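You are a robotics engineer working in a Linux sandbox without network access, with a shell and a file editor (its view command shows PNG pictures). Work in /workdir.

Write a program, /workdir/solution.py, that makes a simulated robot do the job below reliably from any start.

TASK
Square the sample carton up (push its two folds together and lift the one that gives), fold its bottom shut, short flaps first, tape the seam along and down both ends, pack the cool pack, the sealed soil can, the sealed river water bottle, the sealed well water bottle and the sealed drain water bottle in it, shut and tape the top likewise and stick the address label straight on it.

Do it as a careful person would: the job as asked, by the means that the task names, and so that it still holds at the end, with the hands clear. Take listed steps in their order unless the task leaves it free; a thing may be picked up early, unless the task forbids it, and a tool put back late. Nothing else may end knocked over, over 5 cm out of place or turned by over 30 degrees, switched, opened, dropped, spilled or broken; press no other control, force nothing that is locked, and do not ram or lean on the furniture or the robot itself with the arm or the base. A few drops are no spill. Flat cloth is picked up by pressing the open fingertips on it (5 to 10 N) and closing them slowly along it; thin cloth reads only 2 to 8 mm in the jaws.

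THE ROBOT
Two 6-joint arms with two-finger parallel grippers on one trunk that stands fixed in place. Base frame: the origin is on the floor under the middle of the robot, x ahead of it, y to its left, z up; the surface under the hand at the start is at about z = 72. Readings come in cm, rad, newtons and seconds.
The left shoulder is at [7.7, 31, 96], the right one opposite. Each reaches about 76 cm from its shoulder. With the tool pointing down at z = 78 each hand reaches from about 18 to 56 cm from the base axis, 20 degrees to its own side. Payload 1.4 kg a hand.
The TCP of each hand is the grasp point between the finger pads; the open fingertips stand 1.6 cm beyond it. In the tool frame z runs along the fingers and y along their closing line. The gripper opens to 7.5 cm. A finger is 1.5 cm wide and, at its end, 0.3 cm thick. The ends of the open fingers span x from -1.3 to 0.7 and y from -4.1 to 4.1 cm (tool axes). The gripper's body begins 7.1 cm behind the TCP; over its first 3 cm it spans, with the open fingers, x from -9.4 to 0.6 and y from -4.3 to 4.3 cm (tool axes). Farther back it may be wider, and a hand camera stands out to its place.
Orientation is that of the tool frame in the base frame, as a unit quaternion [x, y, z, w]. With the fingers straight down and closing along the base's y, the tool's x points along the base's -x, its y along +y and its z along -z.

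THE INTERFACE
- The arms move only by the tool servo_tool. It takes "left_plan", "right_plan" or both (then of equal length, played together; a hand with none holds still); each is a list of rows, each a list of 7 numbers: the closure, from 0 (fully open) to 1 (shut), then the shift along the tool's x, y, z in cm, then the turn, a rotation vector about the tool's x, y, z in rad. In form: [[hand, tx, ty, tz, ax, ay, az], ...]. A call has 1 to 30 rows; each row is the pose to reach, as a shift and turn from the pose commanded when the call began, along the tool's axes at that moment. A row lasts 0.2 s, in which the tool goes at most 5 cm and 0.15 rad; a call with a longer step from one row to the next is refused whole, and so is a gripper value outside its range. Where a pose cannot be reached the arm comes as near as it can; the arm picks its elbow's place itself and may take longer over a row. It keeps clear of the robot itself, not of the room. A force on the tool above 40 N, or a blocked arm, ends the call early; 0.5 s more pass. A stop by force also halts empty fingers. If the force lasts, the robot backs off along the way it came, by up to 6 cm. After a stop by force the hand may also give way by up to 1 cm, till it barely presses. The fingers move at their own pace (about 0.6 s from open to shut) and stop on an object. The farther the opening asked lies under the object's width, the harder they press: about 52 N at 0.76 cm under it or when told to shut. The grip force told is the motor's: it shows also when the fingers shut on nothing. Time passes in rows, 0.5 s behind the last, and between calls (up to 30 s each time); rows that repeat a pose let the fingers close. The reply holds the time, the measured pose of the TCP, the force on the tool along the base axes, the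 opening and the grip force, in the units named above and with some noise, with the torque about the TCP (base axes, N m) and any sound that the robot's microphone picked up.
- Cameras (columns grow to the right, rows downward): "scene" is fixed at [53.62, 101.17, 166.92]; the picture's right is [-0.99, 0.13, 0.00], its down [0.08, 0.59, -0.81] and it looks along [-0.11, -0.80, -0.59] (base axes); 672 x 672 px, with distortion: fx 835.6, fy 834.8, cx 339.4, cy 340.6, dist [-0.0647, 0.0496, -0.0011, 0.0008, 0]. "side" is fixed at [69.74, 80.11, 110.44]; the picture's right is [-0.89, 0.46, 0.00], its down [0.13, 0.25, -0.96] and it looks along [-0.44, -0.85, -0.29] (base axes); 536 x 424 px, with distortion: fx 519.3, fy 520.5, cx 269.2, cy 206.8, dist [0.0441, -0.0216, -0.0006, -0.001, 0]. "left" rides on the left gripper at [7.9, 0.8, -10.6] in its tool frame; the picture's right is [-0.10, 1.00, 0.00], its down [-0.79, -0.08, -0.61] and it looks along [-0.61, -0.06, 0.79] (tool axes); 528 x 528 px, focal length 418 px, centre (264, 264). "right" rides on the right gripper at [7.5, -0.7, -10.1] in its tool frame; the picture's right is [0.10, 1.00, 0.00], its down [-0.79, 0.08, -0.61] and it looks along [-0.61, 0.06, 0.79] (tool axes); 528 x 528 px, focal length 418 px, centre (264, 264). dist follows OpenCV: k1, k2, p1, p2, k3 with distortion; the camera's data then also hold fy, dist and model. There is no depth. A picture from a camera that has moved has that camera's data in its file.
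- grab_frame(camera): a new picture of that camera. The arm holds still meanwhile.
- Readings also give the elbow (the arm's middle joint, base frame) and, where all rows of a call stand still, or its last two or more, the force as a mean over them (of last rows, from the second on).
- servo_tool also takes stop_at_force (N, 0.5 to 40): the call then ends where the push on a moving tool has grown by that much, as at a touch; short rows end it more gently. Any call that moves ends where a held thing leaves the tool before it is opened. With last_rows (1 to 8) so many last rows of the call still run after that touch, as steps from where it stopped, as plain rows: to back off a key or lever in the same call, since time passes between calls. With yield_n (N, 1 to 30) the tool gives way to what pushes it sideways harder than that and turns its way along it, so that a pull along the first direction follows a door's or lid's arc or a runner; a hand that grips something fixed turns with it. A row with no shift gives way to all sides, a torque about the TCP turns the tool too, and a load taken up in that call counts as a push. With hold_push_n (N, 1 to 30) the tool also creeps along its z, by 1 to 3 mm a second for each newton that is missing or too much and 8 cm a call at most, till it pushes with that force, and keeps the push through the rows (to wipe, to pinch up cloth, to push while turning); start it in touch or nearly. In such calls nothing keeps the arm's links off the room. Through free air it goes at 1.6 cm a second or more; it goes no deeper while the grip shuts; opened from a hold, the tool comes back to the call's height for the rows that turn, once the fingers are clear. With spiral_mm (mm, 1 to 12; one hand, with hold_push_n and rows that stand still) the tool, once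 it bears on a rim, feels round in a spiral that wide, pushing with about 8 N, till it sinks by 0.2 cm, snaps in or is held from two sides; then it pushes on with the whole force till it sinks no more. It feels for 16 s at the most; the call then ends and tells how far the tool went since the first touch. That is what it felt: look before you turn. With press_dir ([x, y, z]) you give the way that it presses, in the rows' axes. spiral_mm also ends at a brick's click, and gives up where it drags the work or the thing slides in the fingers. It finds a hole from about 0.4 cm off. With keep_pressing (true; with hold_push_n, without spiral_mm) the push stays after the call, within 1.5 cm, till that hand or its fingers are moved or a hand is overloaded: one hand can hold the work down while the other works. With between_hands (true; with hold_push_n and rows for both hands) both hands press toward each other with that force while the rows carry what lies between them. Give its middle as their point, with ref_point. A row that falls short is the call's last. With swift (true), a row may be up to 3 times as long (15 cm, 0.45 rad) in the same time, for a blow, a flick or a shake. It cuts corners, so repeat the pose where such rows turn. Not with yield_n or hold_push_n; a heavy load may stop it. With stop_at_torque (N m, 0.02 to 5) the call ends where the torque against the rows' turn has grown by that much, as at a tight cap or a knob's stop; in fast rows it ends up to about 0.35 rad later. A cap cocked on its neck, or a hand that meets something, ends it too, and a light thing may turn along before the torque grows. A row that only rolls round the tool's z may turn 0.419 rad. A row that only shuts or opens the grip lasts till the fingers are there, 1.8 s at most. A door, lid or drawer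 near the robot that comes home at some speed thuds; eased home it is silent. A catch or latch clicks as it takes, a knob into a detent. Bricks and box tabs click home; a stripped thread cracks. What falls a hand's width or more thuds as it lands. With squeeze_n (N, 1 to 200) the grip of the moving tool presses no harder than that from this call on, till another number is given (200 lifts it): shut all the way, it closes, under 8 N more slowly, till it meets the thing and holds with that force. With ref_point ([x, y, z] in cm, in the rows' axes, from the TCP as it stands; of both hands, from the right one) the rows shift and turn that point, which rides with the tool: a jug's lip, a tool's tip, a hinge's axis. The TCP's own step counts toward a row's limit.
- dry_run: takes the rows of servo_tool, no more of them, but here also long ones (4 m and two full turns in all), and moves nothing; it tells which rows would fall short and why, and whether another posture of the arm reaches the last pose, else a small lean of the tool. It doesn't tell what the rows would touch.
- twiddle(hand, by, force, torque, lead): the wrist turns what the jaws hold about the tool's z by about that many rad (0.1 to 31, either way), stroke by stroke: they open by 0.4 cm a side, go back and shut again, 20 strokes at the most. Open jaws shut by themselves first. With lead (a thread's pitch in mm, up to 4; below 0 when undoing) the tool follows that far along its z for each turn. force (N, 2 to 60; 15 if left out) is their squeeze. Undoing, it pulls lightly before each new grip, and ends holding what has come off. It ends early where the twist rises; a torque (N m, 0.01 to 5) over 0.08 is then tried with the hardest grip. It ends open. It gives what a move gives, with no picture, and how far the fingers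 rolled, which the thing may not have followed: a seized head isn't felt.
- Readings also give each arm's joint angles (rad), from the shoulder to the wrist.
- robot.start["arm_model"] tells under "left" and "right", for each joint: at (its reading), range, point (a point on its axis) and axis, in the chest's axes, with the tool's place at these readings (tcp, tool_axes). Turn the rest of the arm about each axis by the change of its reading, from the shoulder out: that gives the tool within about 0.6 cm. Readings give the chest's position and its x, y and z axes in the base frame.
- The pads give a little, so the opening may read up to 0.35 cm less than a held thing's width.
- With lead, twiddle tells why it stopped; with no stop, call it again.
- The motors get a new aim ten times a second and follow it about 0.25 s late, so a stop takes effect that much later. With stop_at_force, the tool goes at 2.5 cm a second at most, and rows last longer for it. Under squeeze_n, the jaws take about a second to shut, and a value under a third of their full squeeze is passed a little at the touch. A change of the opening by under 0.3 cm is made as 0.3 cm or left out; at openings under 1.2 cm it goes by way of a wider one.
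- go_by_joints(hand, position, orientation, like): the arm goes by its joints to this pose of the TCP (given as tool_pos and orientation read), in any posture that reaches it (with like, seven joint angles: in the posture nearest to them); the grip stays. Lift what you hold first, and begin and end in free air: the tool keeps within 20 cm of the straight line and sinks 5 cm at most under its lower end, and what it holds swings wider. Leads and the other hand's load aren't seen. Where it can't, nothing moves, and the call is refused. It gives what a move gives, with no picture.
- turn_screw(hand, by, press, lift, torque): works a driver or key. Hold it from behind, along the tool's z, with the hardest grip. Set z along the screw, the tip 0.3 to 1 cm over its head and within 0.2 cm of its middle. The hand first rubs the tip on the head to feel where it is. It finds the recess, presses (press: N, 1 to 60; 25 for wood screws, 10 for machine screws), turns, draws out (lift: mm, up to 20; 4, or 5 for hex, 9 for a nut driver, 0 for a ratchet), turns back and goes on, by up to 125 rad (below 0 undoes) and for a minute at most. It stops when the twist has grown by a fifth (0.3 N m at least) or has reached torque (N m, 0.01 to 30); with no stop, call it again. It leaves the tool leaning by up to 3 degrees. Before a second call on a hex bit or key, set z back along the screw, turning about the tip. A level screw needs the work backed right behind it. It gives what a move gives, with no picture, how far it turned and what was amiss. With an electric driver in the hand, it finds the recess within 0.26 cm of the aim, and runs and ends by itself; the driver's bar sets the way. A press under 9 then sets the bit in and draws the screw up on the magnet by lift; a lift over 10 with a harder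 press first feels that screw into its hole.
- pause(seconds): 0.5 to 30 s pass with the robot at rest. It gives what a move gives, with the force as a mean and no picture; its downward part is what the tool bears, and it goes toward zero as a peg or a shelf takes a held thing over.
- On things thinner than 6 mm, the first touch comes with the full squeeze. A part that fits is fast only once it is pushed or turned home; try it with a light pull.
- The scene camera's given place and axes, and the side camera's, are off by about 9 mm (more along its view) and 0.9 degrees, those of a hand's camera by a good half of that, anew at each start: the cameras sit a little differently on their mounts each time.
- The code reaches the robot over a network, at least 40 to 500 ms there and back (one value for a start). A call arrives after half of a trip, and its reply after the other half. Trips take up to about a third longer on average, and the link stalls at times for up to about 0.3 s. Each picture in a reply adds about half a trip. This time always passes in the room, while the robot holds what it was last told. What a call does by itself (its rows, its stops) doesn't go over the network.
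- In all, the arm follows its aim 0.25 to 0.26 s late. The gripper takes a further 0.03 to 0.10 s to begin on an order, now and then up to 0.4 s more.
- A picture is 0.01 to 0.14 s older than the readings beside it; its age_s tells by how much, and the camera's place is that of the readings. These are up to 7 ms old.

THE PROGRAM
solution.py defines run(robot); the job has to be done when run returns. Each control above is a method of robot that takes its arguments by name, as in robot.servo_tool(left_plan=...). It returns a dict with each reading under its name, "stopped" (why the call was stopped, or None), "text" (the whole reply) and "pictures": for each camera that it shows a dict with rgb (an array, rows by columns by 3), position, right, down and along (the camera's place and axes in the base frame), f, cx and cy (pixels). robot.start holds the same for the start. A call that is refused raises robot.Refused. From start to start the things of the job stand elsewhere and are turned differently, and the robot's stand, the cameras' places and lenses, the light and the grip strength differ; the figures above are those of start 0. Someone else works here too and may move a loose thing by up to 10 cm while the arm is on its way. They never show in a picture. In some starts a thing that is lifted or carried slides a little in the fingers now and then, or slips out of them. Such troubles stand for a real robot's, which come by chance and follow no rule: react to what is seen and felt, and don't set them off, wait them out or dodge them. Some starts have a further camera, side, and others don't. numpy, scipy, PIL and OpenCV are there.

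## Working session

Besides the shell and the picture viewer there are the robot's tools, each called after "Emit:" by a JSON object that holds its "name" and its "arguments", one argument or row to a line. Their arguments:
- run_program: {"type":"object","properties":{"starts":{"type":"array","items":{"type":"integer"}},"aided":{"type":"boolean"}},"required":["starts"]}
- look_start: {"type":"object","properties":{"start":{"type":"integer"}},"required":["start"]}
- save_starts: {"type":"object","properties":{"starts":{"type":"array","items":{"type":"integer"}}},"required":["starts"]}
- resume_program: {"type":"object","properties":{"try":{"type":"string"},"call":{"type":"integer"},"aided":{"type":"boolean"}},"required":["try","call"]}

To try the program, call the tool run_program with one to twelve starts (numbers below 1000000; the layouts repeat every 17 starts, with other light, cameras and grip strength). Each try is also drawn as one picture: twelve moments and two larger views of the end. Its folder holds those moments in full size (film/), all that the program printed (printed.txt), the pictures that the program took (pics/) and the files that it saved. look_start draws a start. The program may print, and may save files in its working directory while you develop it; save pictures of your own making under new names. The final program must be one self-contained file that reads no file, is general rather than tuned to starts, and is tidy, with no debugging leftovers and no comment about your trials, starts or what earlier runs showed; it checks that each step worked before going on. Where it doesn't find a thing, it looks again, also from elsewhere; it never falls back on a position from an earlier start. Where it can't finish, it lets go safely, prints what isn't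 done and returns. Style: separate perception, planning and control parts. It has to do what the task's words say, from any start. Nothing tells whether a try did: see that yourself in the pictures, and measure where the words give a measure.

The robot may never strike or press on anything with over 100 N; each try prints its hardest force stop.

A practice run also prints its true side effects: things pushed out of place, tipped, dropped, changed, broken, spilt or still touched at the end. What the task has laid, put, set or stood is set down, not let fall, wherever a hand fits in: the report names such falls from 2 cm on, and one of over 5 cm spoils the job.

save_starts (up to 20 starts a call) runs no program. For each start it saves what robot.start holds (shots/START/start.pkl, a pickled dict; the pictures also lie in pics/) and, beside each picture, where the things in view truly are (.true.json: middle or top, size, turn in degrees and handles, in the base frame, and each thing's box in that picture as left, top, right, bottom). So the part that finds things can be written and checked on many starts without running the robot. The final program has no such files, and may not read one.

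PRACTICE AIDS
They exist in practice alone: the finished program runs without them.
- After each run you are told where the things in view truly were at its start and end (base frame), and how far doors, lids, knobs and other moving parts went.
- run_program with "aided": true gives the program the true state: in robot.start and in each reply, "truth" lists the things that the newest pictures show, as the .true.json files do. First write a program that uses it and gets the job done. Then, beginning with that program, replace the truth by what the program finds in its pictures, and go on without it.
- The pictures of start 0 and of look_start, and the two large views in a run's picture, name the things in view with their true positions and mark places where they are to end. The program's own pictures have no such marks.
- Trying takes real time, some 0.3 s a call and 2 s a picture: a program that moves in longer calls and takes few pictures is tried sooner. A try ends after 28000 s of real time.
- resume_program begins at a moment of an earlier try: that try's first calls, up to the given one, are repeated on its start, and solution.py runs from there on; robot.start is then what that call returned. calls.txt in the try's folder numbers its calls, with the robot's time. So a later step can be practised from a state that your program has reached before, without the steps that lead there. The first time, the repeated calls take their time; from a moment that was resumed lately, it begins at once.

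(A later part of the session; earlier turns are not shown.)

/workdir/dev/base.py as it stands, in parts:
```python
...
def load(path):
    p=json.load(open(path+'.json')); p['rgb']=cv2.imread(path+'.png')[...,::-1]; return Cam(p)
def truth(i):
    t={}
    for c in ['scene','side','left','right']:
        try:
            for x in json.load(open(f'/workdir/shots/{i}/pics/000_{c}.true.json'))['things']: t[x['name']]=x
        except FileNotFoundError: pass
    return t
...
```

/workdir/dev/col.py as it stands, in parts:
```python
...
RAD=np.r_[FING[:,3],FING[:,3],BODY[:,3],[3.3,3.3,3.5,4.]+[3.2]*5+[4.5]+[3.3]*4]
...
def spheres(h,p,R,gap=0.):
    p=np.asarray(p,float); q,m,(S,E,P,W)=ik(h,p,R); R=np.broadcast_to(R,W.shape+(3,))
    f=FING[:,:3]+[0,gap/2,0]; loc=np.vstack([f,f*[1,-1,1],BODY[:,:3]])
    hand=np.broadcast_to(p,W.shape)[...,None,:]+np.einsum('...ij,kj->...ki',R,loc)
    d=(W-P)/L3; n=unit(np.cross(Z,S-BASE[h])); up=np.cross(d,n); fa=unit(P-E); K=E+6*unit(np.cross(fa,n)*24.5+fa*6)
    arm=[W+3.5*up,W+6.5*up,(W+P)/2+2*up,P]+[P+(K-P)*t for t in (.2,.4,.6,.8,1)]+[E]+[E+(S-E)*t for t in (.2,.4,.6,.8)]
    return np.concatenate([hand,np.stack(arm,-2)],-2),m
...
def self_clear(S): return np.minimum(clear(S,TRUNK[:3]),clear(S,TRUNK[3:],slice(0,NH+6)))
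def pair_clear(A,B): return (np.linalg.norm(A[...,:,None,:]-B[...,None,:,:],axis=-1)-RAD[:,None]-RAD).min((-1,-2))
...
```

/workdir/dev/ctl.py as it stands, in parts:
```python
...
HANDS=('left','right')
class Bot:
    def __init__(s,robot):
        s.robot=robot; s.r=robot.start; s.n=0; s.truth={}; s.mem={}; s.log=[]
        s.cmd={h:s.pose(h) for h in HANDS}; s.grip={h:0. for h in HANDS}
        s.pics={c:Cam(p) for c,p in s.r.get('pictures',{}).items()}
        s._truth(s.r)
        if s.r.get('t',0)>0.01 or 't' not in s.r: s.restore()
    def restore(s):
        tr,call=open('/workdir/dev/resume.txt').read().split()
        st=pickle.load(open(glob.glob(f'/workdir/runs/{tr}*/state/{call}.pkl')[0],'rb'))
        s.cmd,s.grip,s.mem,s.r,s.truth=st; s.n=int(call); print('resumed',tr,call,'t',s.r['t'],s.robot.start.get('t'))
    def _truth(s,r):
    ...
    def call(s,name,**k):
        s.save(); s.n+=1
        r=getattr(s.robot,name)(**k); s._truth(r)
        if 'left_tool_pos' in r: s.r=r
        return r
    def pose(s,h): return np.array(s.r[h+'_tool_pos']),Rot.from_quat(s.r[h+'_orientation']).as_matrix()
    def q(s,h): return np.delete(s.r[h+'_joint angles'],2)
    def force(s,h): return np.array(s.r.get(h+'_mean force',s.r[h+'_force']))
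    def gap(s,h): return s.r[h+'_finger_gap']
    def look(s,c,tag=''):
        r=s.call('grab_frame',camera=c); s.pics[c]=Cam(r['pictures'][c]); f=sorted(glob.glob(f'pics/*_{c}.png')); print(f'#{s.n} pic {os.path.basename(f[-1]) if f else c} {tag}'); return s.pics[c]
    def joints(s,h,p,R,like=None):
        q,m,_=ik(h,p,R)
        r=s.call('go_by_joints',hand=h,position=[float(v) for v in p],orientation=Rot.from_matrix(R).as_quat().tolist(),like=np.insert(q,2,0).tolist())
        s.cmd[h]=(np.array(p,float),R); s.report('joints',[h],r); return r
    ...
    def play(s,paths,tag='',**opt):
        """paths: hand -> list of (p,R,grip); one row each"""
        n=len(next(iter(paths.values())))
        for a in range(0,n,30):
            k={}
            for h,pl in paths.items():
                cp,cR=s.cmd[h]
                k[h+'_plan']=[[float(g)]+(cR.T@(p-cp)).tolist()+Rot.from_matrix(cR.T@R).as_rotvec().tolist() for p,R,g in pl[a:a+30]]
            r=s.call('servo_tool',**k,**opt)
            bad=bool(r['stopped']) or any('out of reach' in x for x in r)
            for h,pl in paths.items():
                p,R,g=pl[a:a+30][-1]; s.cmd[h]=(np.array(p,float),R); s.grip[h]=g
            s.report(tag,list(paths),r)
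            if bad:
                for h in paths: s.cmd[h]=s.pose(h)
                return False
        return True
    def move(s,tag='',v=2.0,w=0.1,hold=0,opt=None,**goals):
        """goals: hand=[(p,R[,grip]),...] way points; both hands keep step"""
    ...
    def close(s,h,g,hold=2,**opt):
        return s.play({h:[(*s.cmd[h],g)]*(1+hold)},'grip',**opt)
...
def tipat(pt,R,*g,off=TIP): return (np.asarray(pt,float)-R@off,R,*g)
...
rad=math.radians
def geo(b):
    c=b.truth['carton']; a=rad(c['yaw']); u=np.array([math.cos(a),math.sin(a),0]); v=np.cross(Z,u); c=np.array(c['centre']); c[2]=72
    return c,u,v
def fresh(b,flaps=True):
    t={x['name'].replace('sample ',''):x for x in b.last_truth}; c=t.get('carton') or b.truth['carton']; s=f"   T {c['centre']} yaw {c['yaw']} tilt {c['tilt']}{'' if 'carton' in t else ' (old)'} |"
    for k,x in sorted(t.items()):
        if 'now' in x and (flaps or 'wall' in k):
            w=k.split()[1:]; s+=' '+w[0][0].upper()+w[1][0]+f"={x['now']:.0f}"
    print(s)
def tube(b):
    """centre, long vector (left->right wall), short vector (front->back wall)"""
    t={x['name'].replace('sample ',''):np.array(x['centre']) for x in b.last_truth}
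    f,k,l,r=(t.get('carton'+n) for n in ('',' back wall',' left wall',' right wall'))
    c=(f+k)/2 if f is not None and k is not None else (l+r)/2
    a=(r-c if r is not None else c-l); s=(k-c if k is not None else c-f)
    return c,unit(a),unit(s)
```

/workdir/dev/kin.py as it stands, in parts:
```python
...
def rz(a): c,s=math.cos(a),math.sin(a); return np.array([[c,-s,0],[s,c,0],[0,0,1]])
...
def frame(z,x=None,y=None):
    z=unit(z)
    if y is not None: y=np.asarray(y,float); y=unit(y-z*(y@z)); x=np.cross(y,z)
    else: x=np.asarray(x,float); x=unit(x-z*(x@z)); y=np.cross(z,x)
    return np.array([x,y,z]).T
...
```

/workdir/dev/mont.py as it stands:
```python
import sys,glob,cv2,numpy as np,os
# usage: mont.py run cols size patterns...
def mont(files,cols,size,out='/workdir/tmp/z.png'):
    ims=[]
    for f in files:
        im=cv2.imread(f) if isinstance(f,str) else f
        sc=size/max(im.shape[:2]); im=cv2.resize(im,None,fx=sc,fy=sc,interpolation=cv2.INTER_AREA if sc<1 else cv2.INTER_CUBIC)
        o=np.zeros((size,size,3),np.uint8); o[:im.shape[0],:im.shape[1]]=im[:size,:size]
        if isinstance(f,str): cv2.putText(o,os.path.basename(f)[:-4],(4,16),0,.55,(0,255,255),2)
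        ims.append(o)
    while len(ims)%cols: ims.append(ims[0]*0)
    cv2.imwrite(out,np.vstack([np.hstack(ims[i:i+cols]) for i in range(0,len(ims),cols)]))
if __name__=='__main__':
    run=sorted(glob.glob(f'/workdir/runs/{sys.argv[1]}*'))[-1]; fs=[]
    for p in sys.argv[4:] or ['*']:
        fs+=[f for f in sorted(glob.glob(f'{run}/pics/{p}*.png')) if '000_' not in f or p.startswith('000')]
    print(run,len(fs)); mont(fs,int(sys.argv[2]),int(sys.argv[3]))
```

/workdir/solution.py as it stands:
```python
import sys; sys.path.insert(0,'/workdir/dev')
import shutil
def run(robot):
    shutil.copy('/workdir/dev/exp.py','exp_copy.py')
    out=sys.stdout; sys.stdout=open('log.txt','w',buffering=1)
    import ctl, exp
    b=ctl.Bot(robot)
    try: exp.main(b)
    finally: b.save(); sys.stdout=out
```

Emit:
{"name": "resume_program", "arguments": {
  "try": "004_start7",
  "call": 25,
  "aided": true
}}

```text
start 7: the program crashed; ended at 50 s after 6 calls; force stops 0; side effects: none; picture: runs/018_start7/film.png
truly, at the start (base frame, cm): sample carton middle [36.3, 14.1, 72.2], turned -70.0 degrees; cool pack middle [31.0, 35.9, 73.2], turned -28.0 degrees; sample carton inside top [32.1, 12.6, 80.3], turned -70.0 degrees; sealed soil can middle [43.6, 46.7, 73.6], turned -84.0 degrees; sealed river water bottle middle [56.0, 19.3, 75.8], turned 133.0 degrees; sealed well water bottle middle [48.2, 33.5, 75.8], turned 167.0 degrees; sealed drain water bottle middle [55.4, 54.7, 75.8], turned 44.0 degrees; address label middle [58.8, 42.0, 79.5], turned -82.0 degrees; red tape gun middle [44.2, -27.6, 74.9], turned 10.0 degrees; sample carton right bottom flap middle [34.6, -7.2, 72.5], turned to -0.0 degrees (shut 90.0, open 0.0); sample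 carton back bottom flap middle [33.1, -4.0, 73.1], turned to 0.0 degrees (shut 90.0, open 0.0); sample carton right wall middle [42.9, -4.3, 72.5], turned to 2.0 degrees (shut 90.0, open 0.0); sample carton back wall middle [41.7, -1.0, 73.1], turned to 178.0 degrees (shut 90.0, open 0.0)
truly, at the end (base frame, cm): sample carton middle [36.0, 13.7, 72.2], turned -72.0 degrees; cool pack middle [31.0, 35.9, 73.2], turned -28.0 degrees; sample carton inside top [31.7, 12.3, 80.3], turned -72.0 degrees; sealed soil can middle [43.6, 46.7, 73.6], turned -84.0 degrees; sealed river water bottle middle [56.0, 19.3, 75.8], turned 133.0 degrees; sealed well water bottle middle [48.2, 33.5, 75.8], turned 167.0 degrees; sealed drain water bottle middle [55.4, 54.7, 75.8], turned 44.0 degrees; address label middle [58.8, 42.0, 79.5], turned -82.0 degrees; sample carton left wall middle [34.1, 19.5, 78.3], turned to 46.2 degrees (shut 90.0, open 0.0); sample carton left bottom flap middle [25.8, 16.8, 78.3], turned to 0.0 degrees (shut 90.0, open 0.0); sample carton left top flap middle [42.5, 22.1, 78.2], turned to 1.4 degrees (shut 90.0, open 0.0); sample carton right wall middle [41.3, -2.7, 78.0], turned to 46.2 degrees (shut 90.0, open 0.0); red tape gun middle [44.3, -27.8, 74.9], turned 11.0 degrees; sample carton right top flap middle [49.6, 0.0, 78.0], turned to -0.0 degrees (shut 90.0, open 0.0); sample carton back wall middle [39.4, 3.2, 84.1], turned to 133.8 degrees (shut 90.0, open 0.0); sample carton right bottom flap middle [32.9, -5.3, 78.0], turned to -0.0 degrees (shut 90.0, open 0.0)
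truly, parts that move: sample carton right bottom flap turns from 90 (shut) to 0 (open) degrees: -0 at the start, -0 to -0 on the way, -0 at the end; sample carton back bottom flap turns from 90 (shut) to 0 (open) degrees: 0 at the start, 0 to 0 on the way, -0 at the end; sample carton right wall turns from 90 (shut) to 0 (open) degrees: 2 at the start, 2 to 110.3 on the way, 46.2 at the end; sample carton back wall turns from 90 (shut) to 0 (open) degrees: 178 at the start, 69.7 to 178 on the way, 133.8 at the end; sample carton left wall turns from 90 (shut) to 0 (open) degrees: 89.3 at the start, 46.2 to 110.3 on the way, 46.2 at the end; sample carton left bottom flap turns from 90 (shut) to 0 (open) degrees: 0 at the start, 0 to 0 on the way, 0 at the end; sample carton left top flap turns from 90 (shut) to 0 (open) degrees: 0 at the start, 0 to 2 on the way, 1.4 at the end; sample carton right top flap turns from 90 (shut) to 0 (open) degrees: -0 at the start, -0 to -0 on the way, -0 at the end
Traceback (most recent call last):
  File "solution.py", line 8, in run
    try: exp.main(b)
         ~~~~~~~~^^^
  File "/workdir/dev/exp.py", line 11, in main
    b.look('side'); b.look('scene'); fresh(b); print(tube(b))
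                                                     ~~~~^^^
  File "/workdir/dev/ctl.py", line 109, in tube
    t={x['name'].replace('sample ',''):np.array(x['centre']) for x in b.last_truth}
                                                ~^^^^^^^^^^
KeyError: 'centre'
```

```bash
cd /workdir; dev/lg
```

```text
/workdir/runs/018_start7
resumed 004 25 t 37.2 37.2
#26  R p39.0,6.5,88.8 d0.3,-0.8,1.1 a1 F-2,-4,2 g0.0 
   T [36.1, 13.4, 72.5] yaw -72.0 tilt 1 | Bw=70 Lw=110 Rw=110
#27  R p43.8,-6.8,86.6 d0.1,0.3,0.9 a1 F0,0,0 g0.0 
   T [36.0, 13.7, 72.2] yaw -72.0 tilt 0 | Bw=125 Lw=55 Rw=55
#28  R p45.5,-12.6,87.5 d-0.1,0.2,0.5 a1 F-4,-0,-1 g0.0 
   T [36.0, 13.7, 72.2] yaw -72.0 tilt 0 | Bw=134 Lw=46 Rw=46
#29  L p30.0,30.8,83.7 d0.3,-2.1,-7.5 a1 F-0,-1,-1 g0.0 | R p46.3,-15.1,91.4 d-0.6,1.4,-3.7 a1 F2,0,0 g0.0 
    ! right hand out of reach, approached as far as the arm can: row 7 (row 7: joint 4 at its end (1 is at the shoulder); short by 1.0 cm and 0.0 rad)
   T [36.0, 13.7, 72.2] yaw -72.0 tilt 0 | Bw=134 Lw=46 Rw=46
#30 pic 039_side.png 
#31 pic 040_scene.png 
   T [36.0, 13.7, 72.2] yaw -72.0 tilt 0 | Bw=134 Lb=0 Lt=1 Lw=46 Rb=-0 Rt=-0 Rw=46
```

```bash
cd /workdir; python3 - <<'EOF'
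import sys; sys.path.insert(0,'/workdir/dev')
from kin import *
np.set_printoptions(precision=2,suppress=True)
acc={}
for i in range(17):
    T=truth(i); c=T.get('sample carton')
    if not c: continue
    R=rz(math.radians(c['yaw'])); o=np.array(c['centre'])
    for k,t in T.items():
        if 'pivot' in t: acc.setdefault(k,[]).append(np.r_[(t['pivot']-o)@R,(t['centre']-o)@R,(np.array(t.get('handles',[[np.nan]*3])[0])-o)@R])
for k,v in sorted(acc.items()): print(k[14:].ljust(18),len(v),np.mean(v,0))
EOF
```

```text
back bottom flap   14 [ 15.98  -5.07   0.9   15.99  -9.13   0.9   19.7  -12.36   0.9 ]
back top flap      14 [15.98  5.05  0.9  16.01  9.11  0.9  16.01 12.34  0.9 ]
back wall          16 [27.52 -0.02  0.7  16.   -0.01  0.9    nan   nan   nan]
front bottom flap  16 [  0.01  -5.06   0.     0.01  -9.13   0.    -3.73 -12.34   0.  ]
front top flap     13 [-0.    5.07  0.    0.02  9.13  0.    0.02 12.36  0.  ]
left bottom flap   16 [ -3.49  -4.67   0.6   -3.5   -8.75   0.6   -0.95 -11.96   0.7 ]
left top flap      14 [-3.5   4.69  0.6  -3.51  8.75  0.6  -3.5  11.97  0.6 ]
left wall          16 [ 4.5  -0.    0.7  -3.49  0.    0.6    nan   nan   nan]
right bottom flap  4 [ 19.53  -4.66   0.3   19.54  -8.72   0.3   16.96 -11.95   0.2 ]
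right top flap     2 [19.5   4.73  0.3  19.49  8.81  0.3  19.48 12.01  0.3 ]
right wall         3 [11.55  0.05  0.1  19.53  0.02  0.3    nan   nan   nan]
```

```bash
cd /workdir
sed -i "s/np.array(x\['centre'\]) for x in b.last_truth}/np.array(x['centre']) for x in b.last_truth if 'centre' in x}/" dev/ctl.py
cat >> dev/ctl.py <<'EOF'
def chk(h,poses,gap=0):
    out=[]
    for p in poses:
        S,m=spheres(h,p[0],p[1],gap); out.append(f'{float(m):.2f}/{float(self_clear(S)):.0f}')
    print('   chk',h,' '.join(out))
EOF
cat > dev/exp.py <<'EOF'
from ctl import *
def main(b):
    c,u,v=geo(b); h='right'
    k=np.array(b.truth['carton back wall']['centre']); H=k[2]-72
    R=lambda psi: frame(v*math.cos(rad(psi))-Z*math.sin(rad(psi)),x=u)
    Q=k-9*v
    ap=[tipat(Q-5*v+9*Z,R(35)),tipat(Q-4*v+1*Z,R(35)),tipat(Q,R(35))]
    E=np.array([42,0,72.])-6*v+((Q-c)@u-5.5)*u*0+5.5*u   # under the tip at the end of the lift
    def at(th,back): # back: how far the foot has been dragged
        foot=(Q+22*v)*[1,1,0]+72*Z; foot=foot+(E-foot)*back; t=rad(th)
        return foot+(-22*math.cos(t)+H*math.sin(t))*v+(22*math.sin(t)+H*math.cos(t))*Z
    lift=[tipat(at(th,k),R(ps)) for th,k,ps in ((15,.15,35),(30,.4,38),(45,.7,50),(60,1,62),(70,1,68),(80,1,72),(90,1,75))]
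    chk(h,ap,7.5); chk(h,lift)
    b.move(left=(b.cmd['left'][0]+[0,8,12],None))
    b.move(right=(b.cmd['right'][0]+[-8,-3,4],None,0))
    b.joints(h,*ap[0]); b.move(right=ap[1:],v=1.2,hold=1); b.look('side'); b.look('right'); fresh(b)
    b.close(h,1); b.look('side'); fresh(b)
    for p in lift: b.move(right=p,v=1.2,hold=1); fresh(b)
    b.look('side'); b.close(h,.4); b.look('side'); fresh(b); print(tube(b))
EOF
echo "018 31" > dev/resume.txt
```

```text
(no output)
```

Emit:
{"name": "resume_program", "arguments": {
  "try": "018_start7",
  "call": 31,
  "aided": true
}}

```text
start 7: the program ran to its end; ended at 74 s after 18 calls; force stops 0; side effects: none; picture: runs/019_start7/film.png
truly, at the start (base frame, cm): sample carton middle [36.3, 14.1, 72.2], turned -70.0 degrees; cool pack middle [31.0, 35.9, 73.2], turned -28.0 degrees; sample carton inside top [32.1, 12.6, 80.3], turned -70.0 degrees; sealed soil can middle [43.6, 46.7, 73.6], turned -84.0 degrees; sealed river water bottle middle [56.0, 19.3, 75.8], turned 133.0 degrees; sealed well water bottle middle [48.2, 33.5, 75.8], turned 167.0 degrees; sealed drain water bottle middle [55.4, 54.7, 75.8], turned 44.0 degrees; address label middle [58.8, 42.0, 79.5], turned -82.0 degrees; red tape gun middle [44.2, -27.6, 74.9], turned 10.0 degrees; sample carton right bottom flap middle [34.6, -7.2, 72.5], turned to -0.0 degrees (shut 90.0, open 0.0); sample carton back bottom flap middle [33.1, -4.0, 73.1], turned to 0.0 degrees (shut 90.0, open 0.0); sample carton right wall middle [42.9, -4.3, 72.5], turned to 2.0 degrees (shut 90.0, open 0.0); sample carton back wall middle [41.7, -1.0, 73.1], turned to 178.0 degrees (shut 90.0, open 0.0)
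truly, at the end (base frame, cm): sample carton middle [36.0, 13.7, 72.2], turned -72.0 degrees; cool pack middle [31.0, 35.9, 73.2], turned -28.0 degrees; sample carton inside top [31.7, 12.3, 80.3], turned -72.0 degrees; sealed soil can middle [43.6, 46.7, 73.6], turned -84.0 degrees; sealed river water bottle middle [56.0, 19.3, 75.8], turned 133.0 degrees; sealed well water bottle middle [48.2, 33.5, 75.8], turned 167.0 degrees; sealed drain water bottle middle [55.4, 54.7, 75.8], turned 44.0 degrees; address label middle [58.8, 42.0, 79.5], turned -82.0 degrees; sample carton back top flap middle [48.1, 6.0, 84.1], turned to 0.0 degrees (shut 90.0, open 0.0); sample carton back wall middle [39.4, 3.2, 84.1], turned to 133.8 degrees (shut 90.0, open 0.0); sample carton right top flap middle [49.6, 0.0, 78.0], turned to -0.0 degrees (shut 90.0, open 0.0); sample carton right wall middle [41.3, -2.7, 78.0], turned to 46.2 degrees (shut 90.0, open 0.0); sample carton back bottom flap middle [30.7, 0.3, 84.1], turned to -0.0 degrees (shut 90.0, open 0.0); sample carton right bottom flap middle [32.9, -5.3, 78.0], turned to -0.0 degrees (shut 90.0, open 0.0); sample carton left wall middle [34.1, 19.5, 78.3], turned to 46.2 degrees (shut 90.0, open 0.0); sample carton left top flap middle [42.5, 22.1, 78.2], turned to 1.4 degrees (shut 90.0, open 0.0)
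truly, parts that move: sample carton right bottom flap turns from 90 (shut) to 0 (open) degrees: -0 at the start, -0 to -0 on the way, -0 at the end; sample carton back bottom flap turns from 90 (shut) to 0 (open) degrees: 0 at the start, 0 to 0 on the way, -0 at the end; sample carton right wall turns from 90 (shut) to 0 (open) degrees: 2 at the start, 2 to 110.3 on the way, 46.2 at the end; sample carton back wall turns from 90 (shut) to 0 (open) degrees: 178 at the start, 69.7 to 178 on the way, 133.8 at the end; sample carton left wall turns from 90 (shut) to 0 (open) degrees: 89.3 at the start, 46.2 to 110.3 on the way, 46.2 at the end; sample carton left bottom flap turns from 90 (shut) to 0 (open) degrees: 0 at the start, 0 to 0 on the way, 0 at the end; sample carton left top flap turns from 90 (shut) to 0 (open) degrees: 0 at the start, 0 to 2 on the way, 1.4 at the end; sample carton right top flap turns from 90 (shut) to 0 (open) degrees: -0 at the start, -0 to -0 on the way, -0 at the end
```

```bash
cd /workdir; dev/lg; python3 dev/mont.py 0 3 400 03[5-9] 0[4-9]
```

```text
/workdir/runs/019_start7
resumed 018 31 t 49.1 49.5
   chk right 0.72/6 0.63/-2 0.69/2
   chk right 0.72/7 0.79/12 1.01/13 0.73/13 0.57/13 0.43/12 0.21/11
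#32  L p30.1,38.6,96.5 d0.2,-0.2,0.8 a2 F-2,-3,-0 g0.0 
#33  R p38.4,-17.9,95.4 d0.1,0.2,-0.0 a0 F3,1,1 g7.5 
#34 joints R p24.8,-1.2,93.7 d0.0,0.2,-0.3 a1 F-0,3,1 g7.5 
#35  R p25.5,-1.2,88.7 d-4.1,-1.3,3.7 a1 F-0,-1,1 g7.5 
    ! right hand out of reach, approached as far as the arm can: row 6 (row 6: the arm would meet the robot's body; short by 1.3 cm and 0.0 rad)
#36 pic 047_side.png 
#37 pic 048_right.png 
   T [36.0, 13.7, 72.2] yaw -72.0 tilt 0 | Bb=-0 Bt=0 Bw=134 Fb=0 Lb=0 Lw=46 Rb=-0 Rw=46
#38 grip R p25.5,-1.1,88.5 d0.1,0.0,-0.2 a0 F-1,0,1 g0.0 
#39 pic 050_side.png 
   T [36.0, 13.7, 72.2] yaw -72.0 tilt 0 | Bb=-0 Bt=0 Bw=134 Fb=0 Lb=0 Lw=46 Rb=-0 Rw=46
#40  R p31.0,-1.4,89.8 d-0.2,-0.5,-0.5 a2 F-0,1,-1 g0.0 
   T [36.0, 13.7, 72.2] yaw -72.0 tilt 0 | Bb=-0 Bt=0 Bw=134 Fb=0 Lb=0 Rb=-0 Rt=-0 Rw=46
#41  R p32.6,-2.9,93.6 d-0.1,-0.1,-0.8 a1 F-0,0,-1 g0.0 
   T [36.0, 13.7, 72.2] yaw -72.0 tilt 0 | Bb=-0 Bt=0 Bw=134 Fb=0 Lb=0 Rb=-0 Rt=-0 Rw=46
#42  R p34.3,-5.2,96.4 d-0.1,0.0,-0.9 a1 F-0,0,-1 g0.0 
   T [36.0, 13.7, 72.2] yaw -72.0 tilt 0 | Bb=-0 Bt=0 Bw=134 Lt=1 Lw=46 Rb=-0 Rt=-0 Rw=46
#43  R p36.6,-7.4,98.3 d-0.1,-0.0,-0.2 a1 F-2,-1,-1 g0.0 
   T [36.0, 13.7, 72.2] yaw -72.0 tilt 0 | Bb=-0 Bt=0 Bw=134 Lt=1 Lw=46 Rb=-0 Rt=-0 Rw=46
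#44  R p41.0,-6.1,98.2 d-0.1,-0.1,-0.1 a1 F-2,-0,-2 g0.0 
   T [36.0, 13.7, 72.2] yaw -72.0 tilt 0 | Bb=-0 Bt=0 Bw=134 Lt=1 Lw=46 Rb=-0 Rt=-0 Rw=46
#45  R p45.0,-4.6,97.3 d-0.2,0.1,0.0 a1 F-2,-2,-1 g0.0 
   T [36.0, 13.7, 72.2] yaw -72.0 tilt 0 | Bb=-0 Bt=0 Bw=134 Lt=1 Lw=46 Rb=-0 Rt=-0 Rw=46
#46  R p48.9,-3.4,95.6 d-0.2,0.0,0.0 a1 F-5,-4,-2 g0.0 
   T [36.0, 13.7, 72.2] yaw -72.0 tilt 0 | Bb=-0 Bt=0 Bw=134 Lt=1 Lw=46 Rb=-0 Rt=-0 Rw=46
#47 pic 061_side.png 
#48 grip R p48.9,-3.4,95.6 d-0.2,0.0,0.0 a1 F-2,-1,-1 g4.5 
#49 pic 063_side.png 
   T [36.0, 13.7, 72.2] yaw -72.0 tilt 0 | Bb=-0 Bt=0 Bw=134 Lt=1 Lw=46 Rb=-0 Rt=-0 Rw=46
(array([37.7 ,  8.45, 78.15]), array([ 0.31, -0.95, -0.01]), array([ 0.21, -0.65,  0.73]))
/workdir/runs/019_start7 6
```

View /workdir/tmp/z.png

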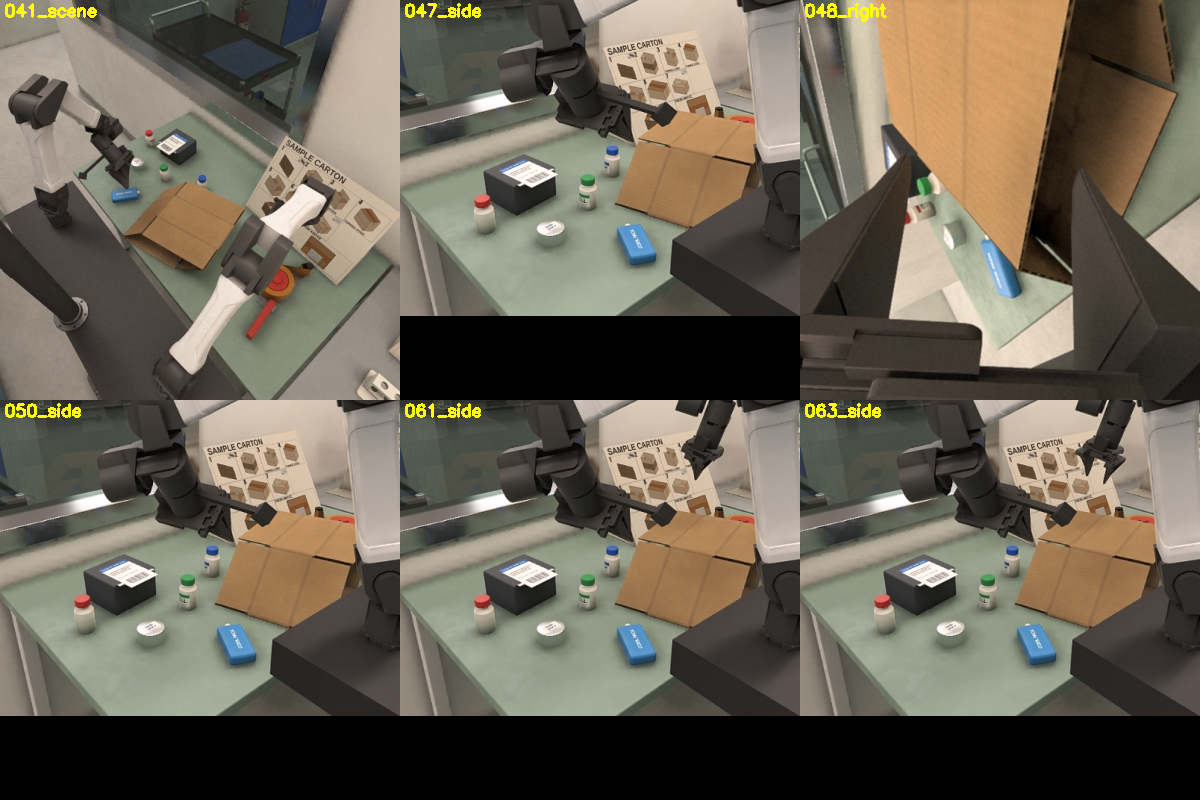

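```bash
cd /workdir; cat > dev/dry.py <<'EOF'
"""offline check of exp.main with an ideal robot"""
import sys; sys.path.insert(0,'/workdir/dev')
from ctl import *
import ctl, exp
class Fake:
    def __init__(s):
        tr,call=open('/workdir/dev/resume.txt').read().split()
        if call=='0': s.start=pickle.load(open(f'/workdir/shots/{tr}/start.pkl','rb')); s.start['truth']=list(truth(int(tr)).values()); s.r=dict(s.start); s.P={h:(np.array(s.r[h+'_tool_pos']),Rot.from_quat(s.r[h+'_orientation']).as_matrix()) for h in HANDS}; s.g={h:0 for h in HANDS}
        else:
            st=pickle.load(open(glob.glob(f'/workdir/runs/{tr}*/state/{call}.pkl')[0],'rb')); s.start=st[3]; s.r=dict(st[3]); s.P=dict(st[0]); s.g=dict(st[1]); s.r['truth']=s.start['truth']=list(st[4].values())
        s.n=int(call)
    def rep(s):
        s.n+=1
        for h in HANDS: s.r[h+'_tool_pos']=s.P[h][0]; s.r[h+'_orientation']=Rot.from_matrix(s.P[h][1]).as_quat(); s.r[h+'_finger_gap']=7.5*(1-s.g[h])
        return {**{k:v for k,v in s.r.items() if 'out of reach' not in k},'stopped':None,'text':''}
    def check(s):
        S={}; o={}
        for h in HANDS:
            S[h],m=spheres(h,*s.P[h],7.5*(1-s.g[h])); o[h[0]+'ik']=m*10; o[h[0]+'self']=self_clear(S[h]); o[h[0]+'tab']=(S[h][:,2]-RAD).min()-71
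        o['pair']=pair_clear(S['left'],S['right']); return o
    def warn(s,os_):
        w={k:round(float(min(o[k] for o in os_)),1) for k in os_[0]}; w={k:v for k,v in w.items() if v<1}
        if w: print(f'  WARN #{s.n+1}',w)
    def servo_tool(s,left_plan=None,right_plan=None,**k):
        P0=dict(s.P); o=[]
        for i in range(len(left_plan or right_plan)):
            for h,pl in (('left',left_plan),('right',right_plan)):
                if pl: r=pl[i]; s.P[h]=(P0[h][0]+P0[h][1]@r[1:4],P0[h][1]@rv(r[4:])); s.g[h]=r[0]
            o.append(s.check())
        s.warn(o); return s.rep()
    def go_by_joints(s,hand,position,orientation,like):
        s.P[hand]=(np.array(position),Rot.from_quat(orientation).as_matrix()); s.warn([s.check()]); return s.rep()
    def pause(s,**k): return s.rep()
    def grab_frame(s,**k): return s.rep()
Bot.save=lambda s:0; Bot.report=lambda *a:0; Bot.look=lambda s,c,tag='':s.call('grab_frame') and None
exp.fresh=ctl.fresh=lambda *a,**k:0; exp.gshow=lambda *a:0
exp.main(Bot(Fake())); print('dry done')
EOF
python3 - <<'EOF'
s=open('/workdir/dev/ctl.py').read()
s=s.replace("""                for h in paths: s.cmd[h]=s.pose(h)
                return False""","""                for h in paths: s.cmd[h]=s.pose(h)
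                if not ('stop_at_force' in opt or s.mem.get('lenient')): raise Short()
                return False""")
s=s.replace("class Bot:","class Short(Exception): pass\nclass Bot:")
s=s.replace("s.cmd,s.grip,s.mem,s.r,s.truth=st;","s.cmd,s.grip,s.mem,s.r,s.truth=st; s.last_truth=s.r.get('truth',[]);")
open('/workdir/dev/ctl.py','w').write(s)
s=open('/workdir/solution.py').read()
s=s.replace("    finally:","    except ctl.Short: b.look('scene'); print('ABORTED')\n    except Exception: import traceback; print(traceback.format_exc()[-700:])\n    finally:")
open('/workdir/solution.py','w').write(s)
s=open('/workdir/dev/exp.py').read()
s=s.replace("ap=[tipat(Q-5*v+9*Z,R(35)),tipat(Q-4*v+1*Z,R(35)),tipat(Q,R(35))]","ap=[tipat(Q-4*v+9*Z,R(45),.2),tipat(Q-3.5*v+1.5*Z,R(45)),tipat(Q-.5*v-.5*Z,R(45))]").replace("(15,.15,35),(30,.4,38),(45,.7,50)","(15,.15,45),(30,.4,45),(45,.7,50)").replace("b.joints(h,*ap[0])","b.joints(h,*ap[0][:2])").replace("+[-8,-3,4],None,0)","+[-8,-3,4],None,.2)").replace("    chk(h,ap,7.5); chk(h,lift)\n","")
open('/workdir/dev/exp.py','w').write(s)
EOF
python3 dev/dry.py
```

```text
resumed 018 31 t 49.1 49.1
  WARN #32 {'rik': 0.1}
  WARN #33 {'rik': 0.6}
(array([37.7 ,  8.45, 78.15]), array([ 0.31, -0.95, -0.01]), array([ 0.21, -0.65,  0.73]))
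dry done
```

Emit:
{"name": "resume_program", "arguments": {
  "try": "018_start7",
  "call": 31,
  "aided": true
}}

```text
start 7: the program ran to its end; ended at 75 s after 18 calls; force stops 0; side effects: pk carton back bottom is still touched; picture: runs/020_start7/film.png
truly, at the start (base frame, cm): sample carton middle [36.3, 14.1, 72.2], turned -70.0 degrees; cool pack middle [31.0, 35.9, 73.2], turned -28.0 degrees; sample carton inside top [32.1, 12.6, 80.3], turned -70.0 degrees; sealed soil can middle [43.6, 46.7, 73.6], turned -84.0 degrees; sealed river water bottle middle [56.0, 19.3, 75.8], turned 133.0 degrees; sealed well water bottle middle [48.2, 33.5, 75.8], turned 167.0 degrees; sealed drain water bottle middle [55.4, 54.7, 75.8], turned 44.0 degrees; address label middle [58.8, 42.0, 79.5], turned -82.0 degrees; red tape gun middle [44.2, -27.6, 74.9], turned 10.0 degrees; sample carton right bottom flap middle [34.6, -7.2, 72.5], turned to -0.0 degrees (shut 90.0, open 0.0); sample carton back bottom flap middle [33.1, -4.0, 73.1], turned to 0.0 degrees (shut 90.0, open 0.0); sample carton right wall middle [42.9, -4.3, 72.5], turned to 2.0 degrees (shut 90.0, open 0.0); sample carton back wall middle [41.7, -1.0, 73.1], turned to 178.0 degrees (shut 90.0, open 0.0)
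truly, at the end (base frame, cm): sample carton middle [39.3, 7.1, 85.0], turned -73.0 degrees; cool pack middle [31.0, 35.9, 73.2], turned -28.0 degrees; sample carton inside top [46.5, 9.3, 90.5], turned -73.0 degrees; sealed soil can middle [43.6, 46.7, 73.6], turned -84.0 degrees; sealed river water bottle middle [56.0, 19.3, 75.8], turned 133.0 degrees; sealed well water bottle middle [48.2, 33.5, 75.8], turned 167.0 degrees; sealed drain water bottle middle [55.4, 54.7, 75.8], turned 44.0 degrees; address label middle [58.8, 42.0, 79.5], turned -82.0 degrees; sample carton back bottom flap middle [51.1, -2.6, 95.4], turned to 2.6 degrees (shut 90.0, open 0.0); sample carton right bottom flap middle [47.9, -9.1, 94.3], turned to -0.8 degrees (shut 90.0, open 0.0); sample carton back wall middle [52.5, -2.2, 86.4], turned to 142.8 degrees (shut 90.0, open 0.0); sample carton right wall middle [49.1, -8.7, 85.7], turned to 37.2 degrees (shut 90.0, open 0.0); sample carton front bottom flap middle [38.1, 6.8, 94.0], turned to 0.2 degrees (shut 90.0, open 0.0); sample carton left bottom flap middle [41.6, 13.3, 94.4], turned to 0.0 degrees (shut 90.0, open 0.0); sample carton back top flap middle [53.8, -1.8, 77.3], turned to -0.7 degrees (shut 90.0, open 0.0); sample carton right top flap middle [50.3, -8.3, 77.0], turned to 1.2 degrees (shut 90.0, open 0.0)
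truly, parts that move: sample carton right bottom flap turns from 90 (shut) to 0 (open) degrees: -0 at the start, -8.9 to -0 on the way, -0.8 at the end; sample carton back bottom flap turns from 90 (shut) to 0 (open) degrees: 0 at the start, -22.9 to 13.9 on the way, 2.6 at the end; sample carton right wall turns from 90 (shut) to 0 (open) degrees: 2 at the start, 2 to 46.2 on the way, 37.2 at the end; sample carton back wall turns from 90 (shut) to 0 (open) degrees: 178 at the start, 133.8 to 178 on the way, 142.8 at the end; sample carton left wall turns from 90 (shut) to 0 (open) degrees: 46.2 at the start, 33.5 to 46.2 on the way, 38.1 at the end; sample carton left bottom flap turns from 90 (shut) to 0 (open) degrees: 0 at the start, 0 to 0 on the way, 0 at the end; sample carton left top flap turns from 90 (shut) to 0 (open) degrees: 1.4 at the start, 1.4 to 1.4 on the way, 1.4 at the end; sample carton right top flap turns from 90 (shut) to 0 (open) degrees: -0 at the start, -0 to 1.4 on the way, 1.2 at the end
```

```bash
cd /workdir; dev/lg | grep -v pic; python3 dev/mont.py 0 3 400 04[2-9] 0[5-9]
```

```text
/workdir/runs/020_start7
resumed 018 31 t 49.1 49.5
#32  L p30.1,38.5,96.5 d0.1,-0.3,0.8 a2 F-2,-4,-1 g0.0 
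#33  R p38.5,-18.0,95.3 d0.2,0.2,-0.1 a0 F5,0,1 g6.0 
#34 joints R p25.9,-0.9,93.9 d0.0,0.2,-0.3 a1 F1,4,0 g6.0 
#35  R p29.1,-0.4,84.8 d-0.1,-0.4,0.0 a0 F-1,-2,0 g6.0 
   T [36.0, 13.7, 72.2] yaw -72.0 tilt 0 | Bb=-0 Bt=0 Bw=134 Fb=0 Lb=0 Lw=46 Rb=-0 Rw=46
#38 grip R p29.6,-0.1,85.4 d0.4,-0.1,0.7 a3 F-0,-2,1 g0.3 
   T [34.1, 17.5, 75.9] yaw -75.0 tilt 18 | Bb=-23 Bt=-1 Bw=170 Fb=0 Lb=0 Rb=-0 Rt=1 Rw=10
#40  R p31.2,-0.7,90.2 d-0.1,0.1,-0.4 a1 F-0,0,-2 g0.3 
   T [33.5, 16.0, 77.6] yaw -74.0 tilt 26 | Bb=-17 Bt=-1 Bw=160 Fb=0 Lb=0 Rb=-0 Rt=1 Rw=20
#41  R p32.5,-2.7,93.9 d-0.3,0.1,-0.7 a1 F-0,0,-2 g0.3 
   T [33.2, 11.8, 78.3] yaw -74.0 tilt 29 | Bb=-14 Bt=-1 Bw=146 Fb=0 Lb=0 Lw=34 Rb=-0 Rw=34
#42  R p34.2,-5.0,96.5 d-0.2,0.2,-0.8 a1 F0,-0,-2 g0.3 
   T [32.9, 8.1, 79.7] yaw -73.0 tilt 36 | Bb=-14 Bt=-1 Bw=142 Fb=0 Lb=0 Lw=38 Rb=-0 Rw=38
#43  R p36.6,-7.2,98.6 d-0.1,0.2,0.1 a1 F-2,-1,-1 g0.3 
   T [32.3, 5.0, 81.4] yaw -73.0 tilt 46 | Bb=-13 Bt=-1 Bw=141 Fb=0 Lb=0 Lw=39 Rb=-0 Rw=39
#44  R p41.1,-5.9,99.3 d0.1,0.1,1.0 a2 F-2,-2,0 g0.3 
   T [34.4, 5.6, 83.1] yaw -73.0 tilt 59 | Bb=-6 Bt=-1 Bw=142 Fb=0 Lb=0 Lw=38 Rb=-0 Rw=38
#45  R p45.4,-4.5,99.2 d0.2,0.2,1.9 a4 F-2,-2,2 g0.3 
   T [36.7, 6.3, 84.3] yaw -73.0 tilt 71 | Bb=4 Bt=-1 Bw=142 Fb=0 Lb=0 Lw=38 Rb=-1 Rw=38
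#46  R p49.6,-3.1,98.1 d0.6,0.3,2.6 a5 F-3,-3,4 g0.3 
   T [39.2, 7.1, 85.0] yaw -73.0 tilt 83 | Bb=14 Bt=-1 Bw=142 Fb=0 Lb=0 Lw=38 Rb=-9 Rw=38
#48 grip R p49.4,-3.3,96.2 d0.3,0.1,0.7 a2 F-1,-1,1 g4.5 
   T [39.3, 7.1, 85.0] yaw -73.0 tilt 82 | Bb=3 Bt=-1 Bw=143 Fb=0 Lb=0 Rb=-1 Rt=1 Rw=37
(array([45.9 ,  2.45, 85.7 ]), array([ 0.28, -0.96,  0.  ]), array([ 0.81, -0.57,  0.09]))
/workdir/runs/020_start7 6
```

View /workdir/tmp/z.png

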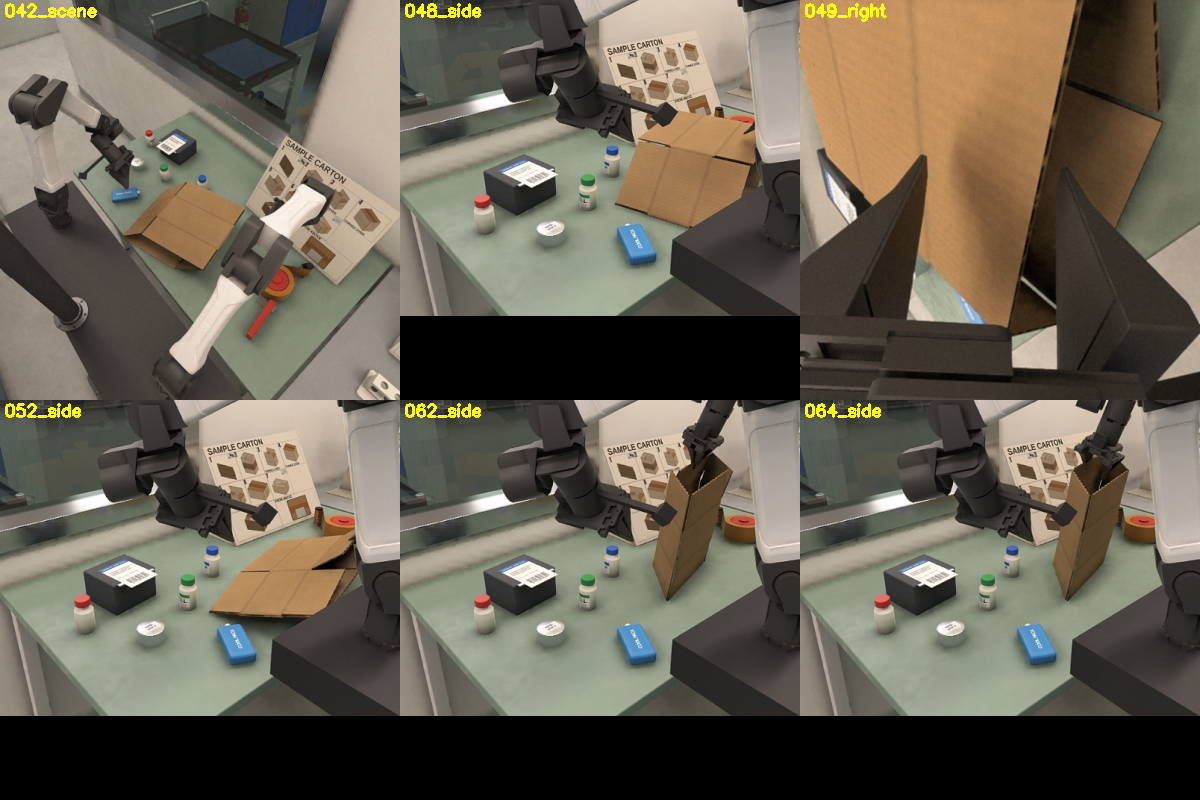

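```bash
cd /workdir
cat >> dev/ctl.py <<'EOF'
def D(a): return np.array([math.cos(rad(a)),math.sin(rad(a)),0])
def ang(v): return math.degrees(math.atan2(v[1],v[0]))
def aim(head,psi,roll=0):
    """tool heading 'head' (deg), psi below the horizon; roll 0 = camera below/towards the robot"""
    return frame(D(head)*math.cos(rad(psi))-Z*math.sin(rad(psi)),y=D(head+90))@rz(rad(roll))
EOF
cat > dev/exp.py <<'EOF'
from ctl import *
def main(b):
    p,R=b.cmd['right']; v=D(17)
    b.move(right=[(p+2.5*v,R),(p+2*v+2*Z,R),(p-2*v+7*Z,aim(17,60,90))],v=1,hold=1); b.look('scene'); fresh(b)
    c,a,s=tube(b); c[2]=72; a,s=ang(a),ang(s); print(c,a,s)
    def P(c,a,s,z,g=None):
        o={}
        for h,k in (('left',-1),('right',1)): o[h]=tipat(c+k*11.5*D(a)-k*1.5*D(s)+z*Z,aim(s,70),*([g] if g is not None else []))
        return o
    b.move(left=(None,None,.35),right=(None,None,.35))
    for h in HANDS: b.joints(h,*P(c,a,s,29)[h])
    b.move(**P(c,a,s,22.5),v=1,hold=1); b.look('side'); fresh(b,0)
    b.move(**P(c,a,s,22.5,1),hold=3); fresh(b)
    c2=np.array([42,2,72.])
    for k,a2,s2 in ((.5,-75,-10),(1,-78,12),(1,-95,30),(1,-115,42),(1,-95,25),(1,-78,12)):
        b.move(**P(c+(c2-c)*k,a2,s2,22.8),v=1,w=.08,hold=1); fresh(b,0)
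        if a2==-115: b.look('scene')
    b.look('side'); b.move(**P(c2,-78,-8,22.6),v=1,hold=1); b.move(**P(c2,-78,-8,22.6,.3),hold=2); b.look('scene'); fresh(b)
EOF
echo "020 49" > dev/resume.txt; python3 dev/dry.py
```

```text
resumed 020 49 t 74.7 74.7
  WARN #50 {'rik': -10.6}
  WARN #51 {'rik': -4.4}
[45.9   2.45 72.  ] -73.98675832911428 -35.16643603579288
  WARN #55 {'rik': -2.6}
  WARN #56 {'rik': -2.5}
dry done
```

```bash
cd /workdir; sed -i 's/aim(17,60,90)/aim(17,55,-90)/; s/def P(c,a,s,z,g=None)/def P(c,a,s,z,g=None,ps=65)/; s/aim(s,70)/aim(s,ps)/; s/P(c,a,s,29)/P(c,a,s,29,ps=55)/' dev/exp.py; python3 dev/dry.py
```

```text
resumed 020 49 t 74.7 74.7
  WARN #50 {'rik': -0.5}
[45.9   2.45 72.  ] -73.98675832911428 -35.16643603579288
  WARN #54 {'rik': -0.0}
  WARN #55 {'rik': 0.3}
dry done
```

```bash
cd /workdir; sed -i 's/(p+2.5\*v,R),(p+2\*v+2\*Z,R)/(p+2.5*v,aim(17,68,-90)),(p+1.5*v+2*Z,aim(17,62,-90))/; s/29,ps=55/28.5,ps=48/' dev/exp.py; python3 dev/dry.py
```

```text
resumed 020 49 t 74.7 74.7
[45.9   2.45 72.  ] -73.98675832911428 -35.16643603579288
dry done
```

Emit:
{"name": "resume_program", "arguments": {
  "try": "020_start7",
  "call": 49,
  "aided": true
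}}

```text
start 7: the program ran to its end; ended at 104 s after 19 calls; force stops 0; side effects: none; picture: runs/021_start7/film.png
truly, at the start (base frame, cm): sample carton middle [36.3, 14.1, 72.2], turned -70.0 degrees; cool pack middle [31.0, 35.9, 73.2], turned -28.0 degrees; sample carton inside top [32.1, 12.6, 80.3], turned -70.0 degrees; sealed soil can middle [43.6, 46.7, 73.6], turned -84.0 degrees; sealed river water bottle middle [56.0, 19.3, 75.8], turned 133.0 degrees; sealed well water bottle middle [48.2, 33.5, 75.8], turned 167.0 degrees; sealed drain water bottle middle [55.4, 54.7, 75.8], turned 44.0 degrees; address label middle [58.8, 42.0, 79.5], turned -82.0 degrees; red tape gun middle [44.2, -27.6, 74.9], turned 10.0 degrees; sample carton right bottom flap middle [34.6, -7.2, 72.5], turned to -0.0 degrees (shut 90.0, open 0.0); sample carton back bottom flap middle [33.1, -4.0, 73.1], turned to 0.0 degrees (shut 90.0, open 0.0); sample carton right wall middle [42.9, -4.3, 72.5], turned to 2.0 degrees (shut 90.0, open 0.0); sample carton back wall middle [41.7, -1.0, 73.1], turned to 178.0 degrees (shut 90.0, open 0.0)
truly, at the end (base frame, cm): sample carton middle [33.9, 2.4, 85.1], turned -72.0 degrees; cool pack middle [31.0, 35.9, 73.2], turned -28.0 degrees; sealed soil can middle [43.6, 46.7, 73.6], turned -84.0 degrees; sealed river water bottle middle [56.0, 19.3, 75.8], turned 133.0 degrees; sealed well water bottle middle [48.2, 33.5, 75.8], turned 167.0 degrees; sealed drain water bottle middle [55.4, 54.7, 75.8], turned 44.0 degrees; address label middle [58.8, 42.0, 79.5], turned -82.0 degrees; sample carton left bottom flap middle [38.5, 12.6, 93.9], turned to -1.0 degrees (shut 90.0, open 0.0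); sample carton right bottom flap middle [45.5, -9.9, 93.9], turned to -1.3 degrees (shut 90.0, open 0.0); sample carton left wall middle [38.5, 12.5, 85.1], turned to 64.2 degrees (shut 90.0, open 0.0); sample carton right wall middle [45.5, -9.8, 85.1], turned to 64.2 degrees (shut 90.0, open 0.0); sample carton front bottom flap middle [33.9, 2.4, 94.3], turned to -0.6 degrees (shut 90.0, open 0.0); sample carton back bottom flap middle [50.2, 0.4, 94.3], turned to -1.9 degrees (shut 90.0, open 0.0); sample carton back wall middle [50.1, 0.3, 85.1], turned to 115.8 degrees (shut 90.0, open 0.0); sample carton left top flap middle [38.5, 12.6, 76.4], turned to -1.2 degrees (shut 90.0, open 0.0); sample carton right top flap middle [45.5, -9.8, 76.4], turned to -0.5 degrees (shut 90.0, open 0.0)
truly, parts that move: sample carton right bottom flap turns from 90 (shut) to 0 (open) degrees: -0 at the start, -8.9 to 3 on the way, -1.3 at the end; sample carton back bottom flap turns from 90 (shut) to 0 (open) degrees: 0 at the start, -22.9 to 13.9 on the way, -1.9 at the end; sample carton right wall turns from 90 (shut) to 0 (open) degrees: 2 at the start, 2 to 135 on the way, 64.2 at the end; sample carton back wall turns from 90 (shut) to 0 (open) degrees: 178 at the start, 45 to 178 on the way, 115.8 at the end; sample carton left wall turns from 90 (shut) to 0 (open) degrees: 46.2 at the start, 33.5 to 135 on the way, 64.2 at the end; sample carton left bottom flap turns from 90 (shut) to 0 (open) degrees: 0 at the start, -1 to 4.7 on the way, -1 at the end; sample carton left top flap turns from 90 (shut) to 0 (open) degrees: 1.4 at the start, -1.3 to 1.4 on the way, -1.2 at the end; sample carton right top flap turns from 90 (shut) to 0 (open) degrees: -0 at the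 start, -0.5 to 1.4 on the way, -0.5 at the end
```

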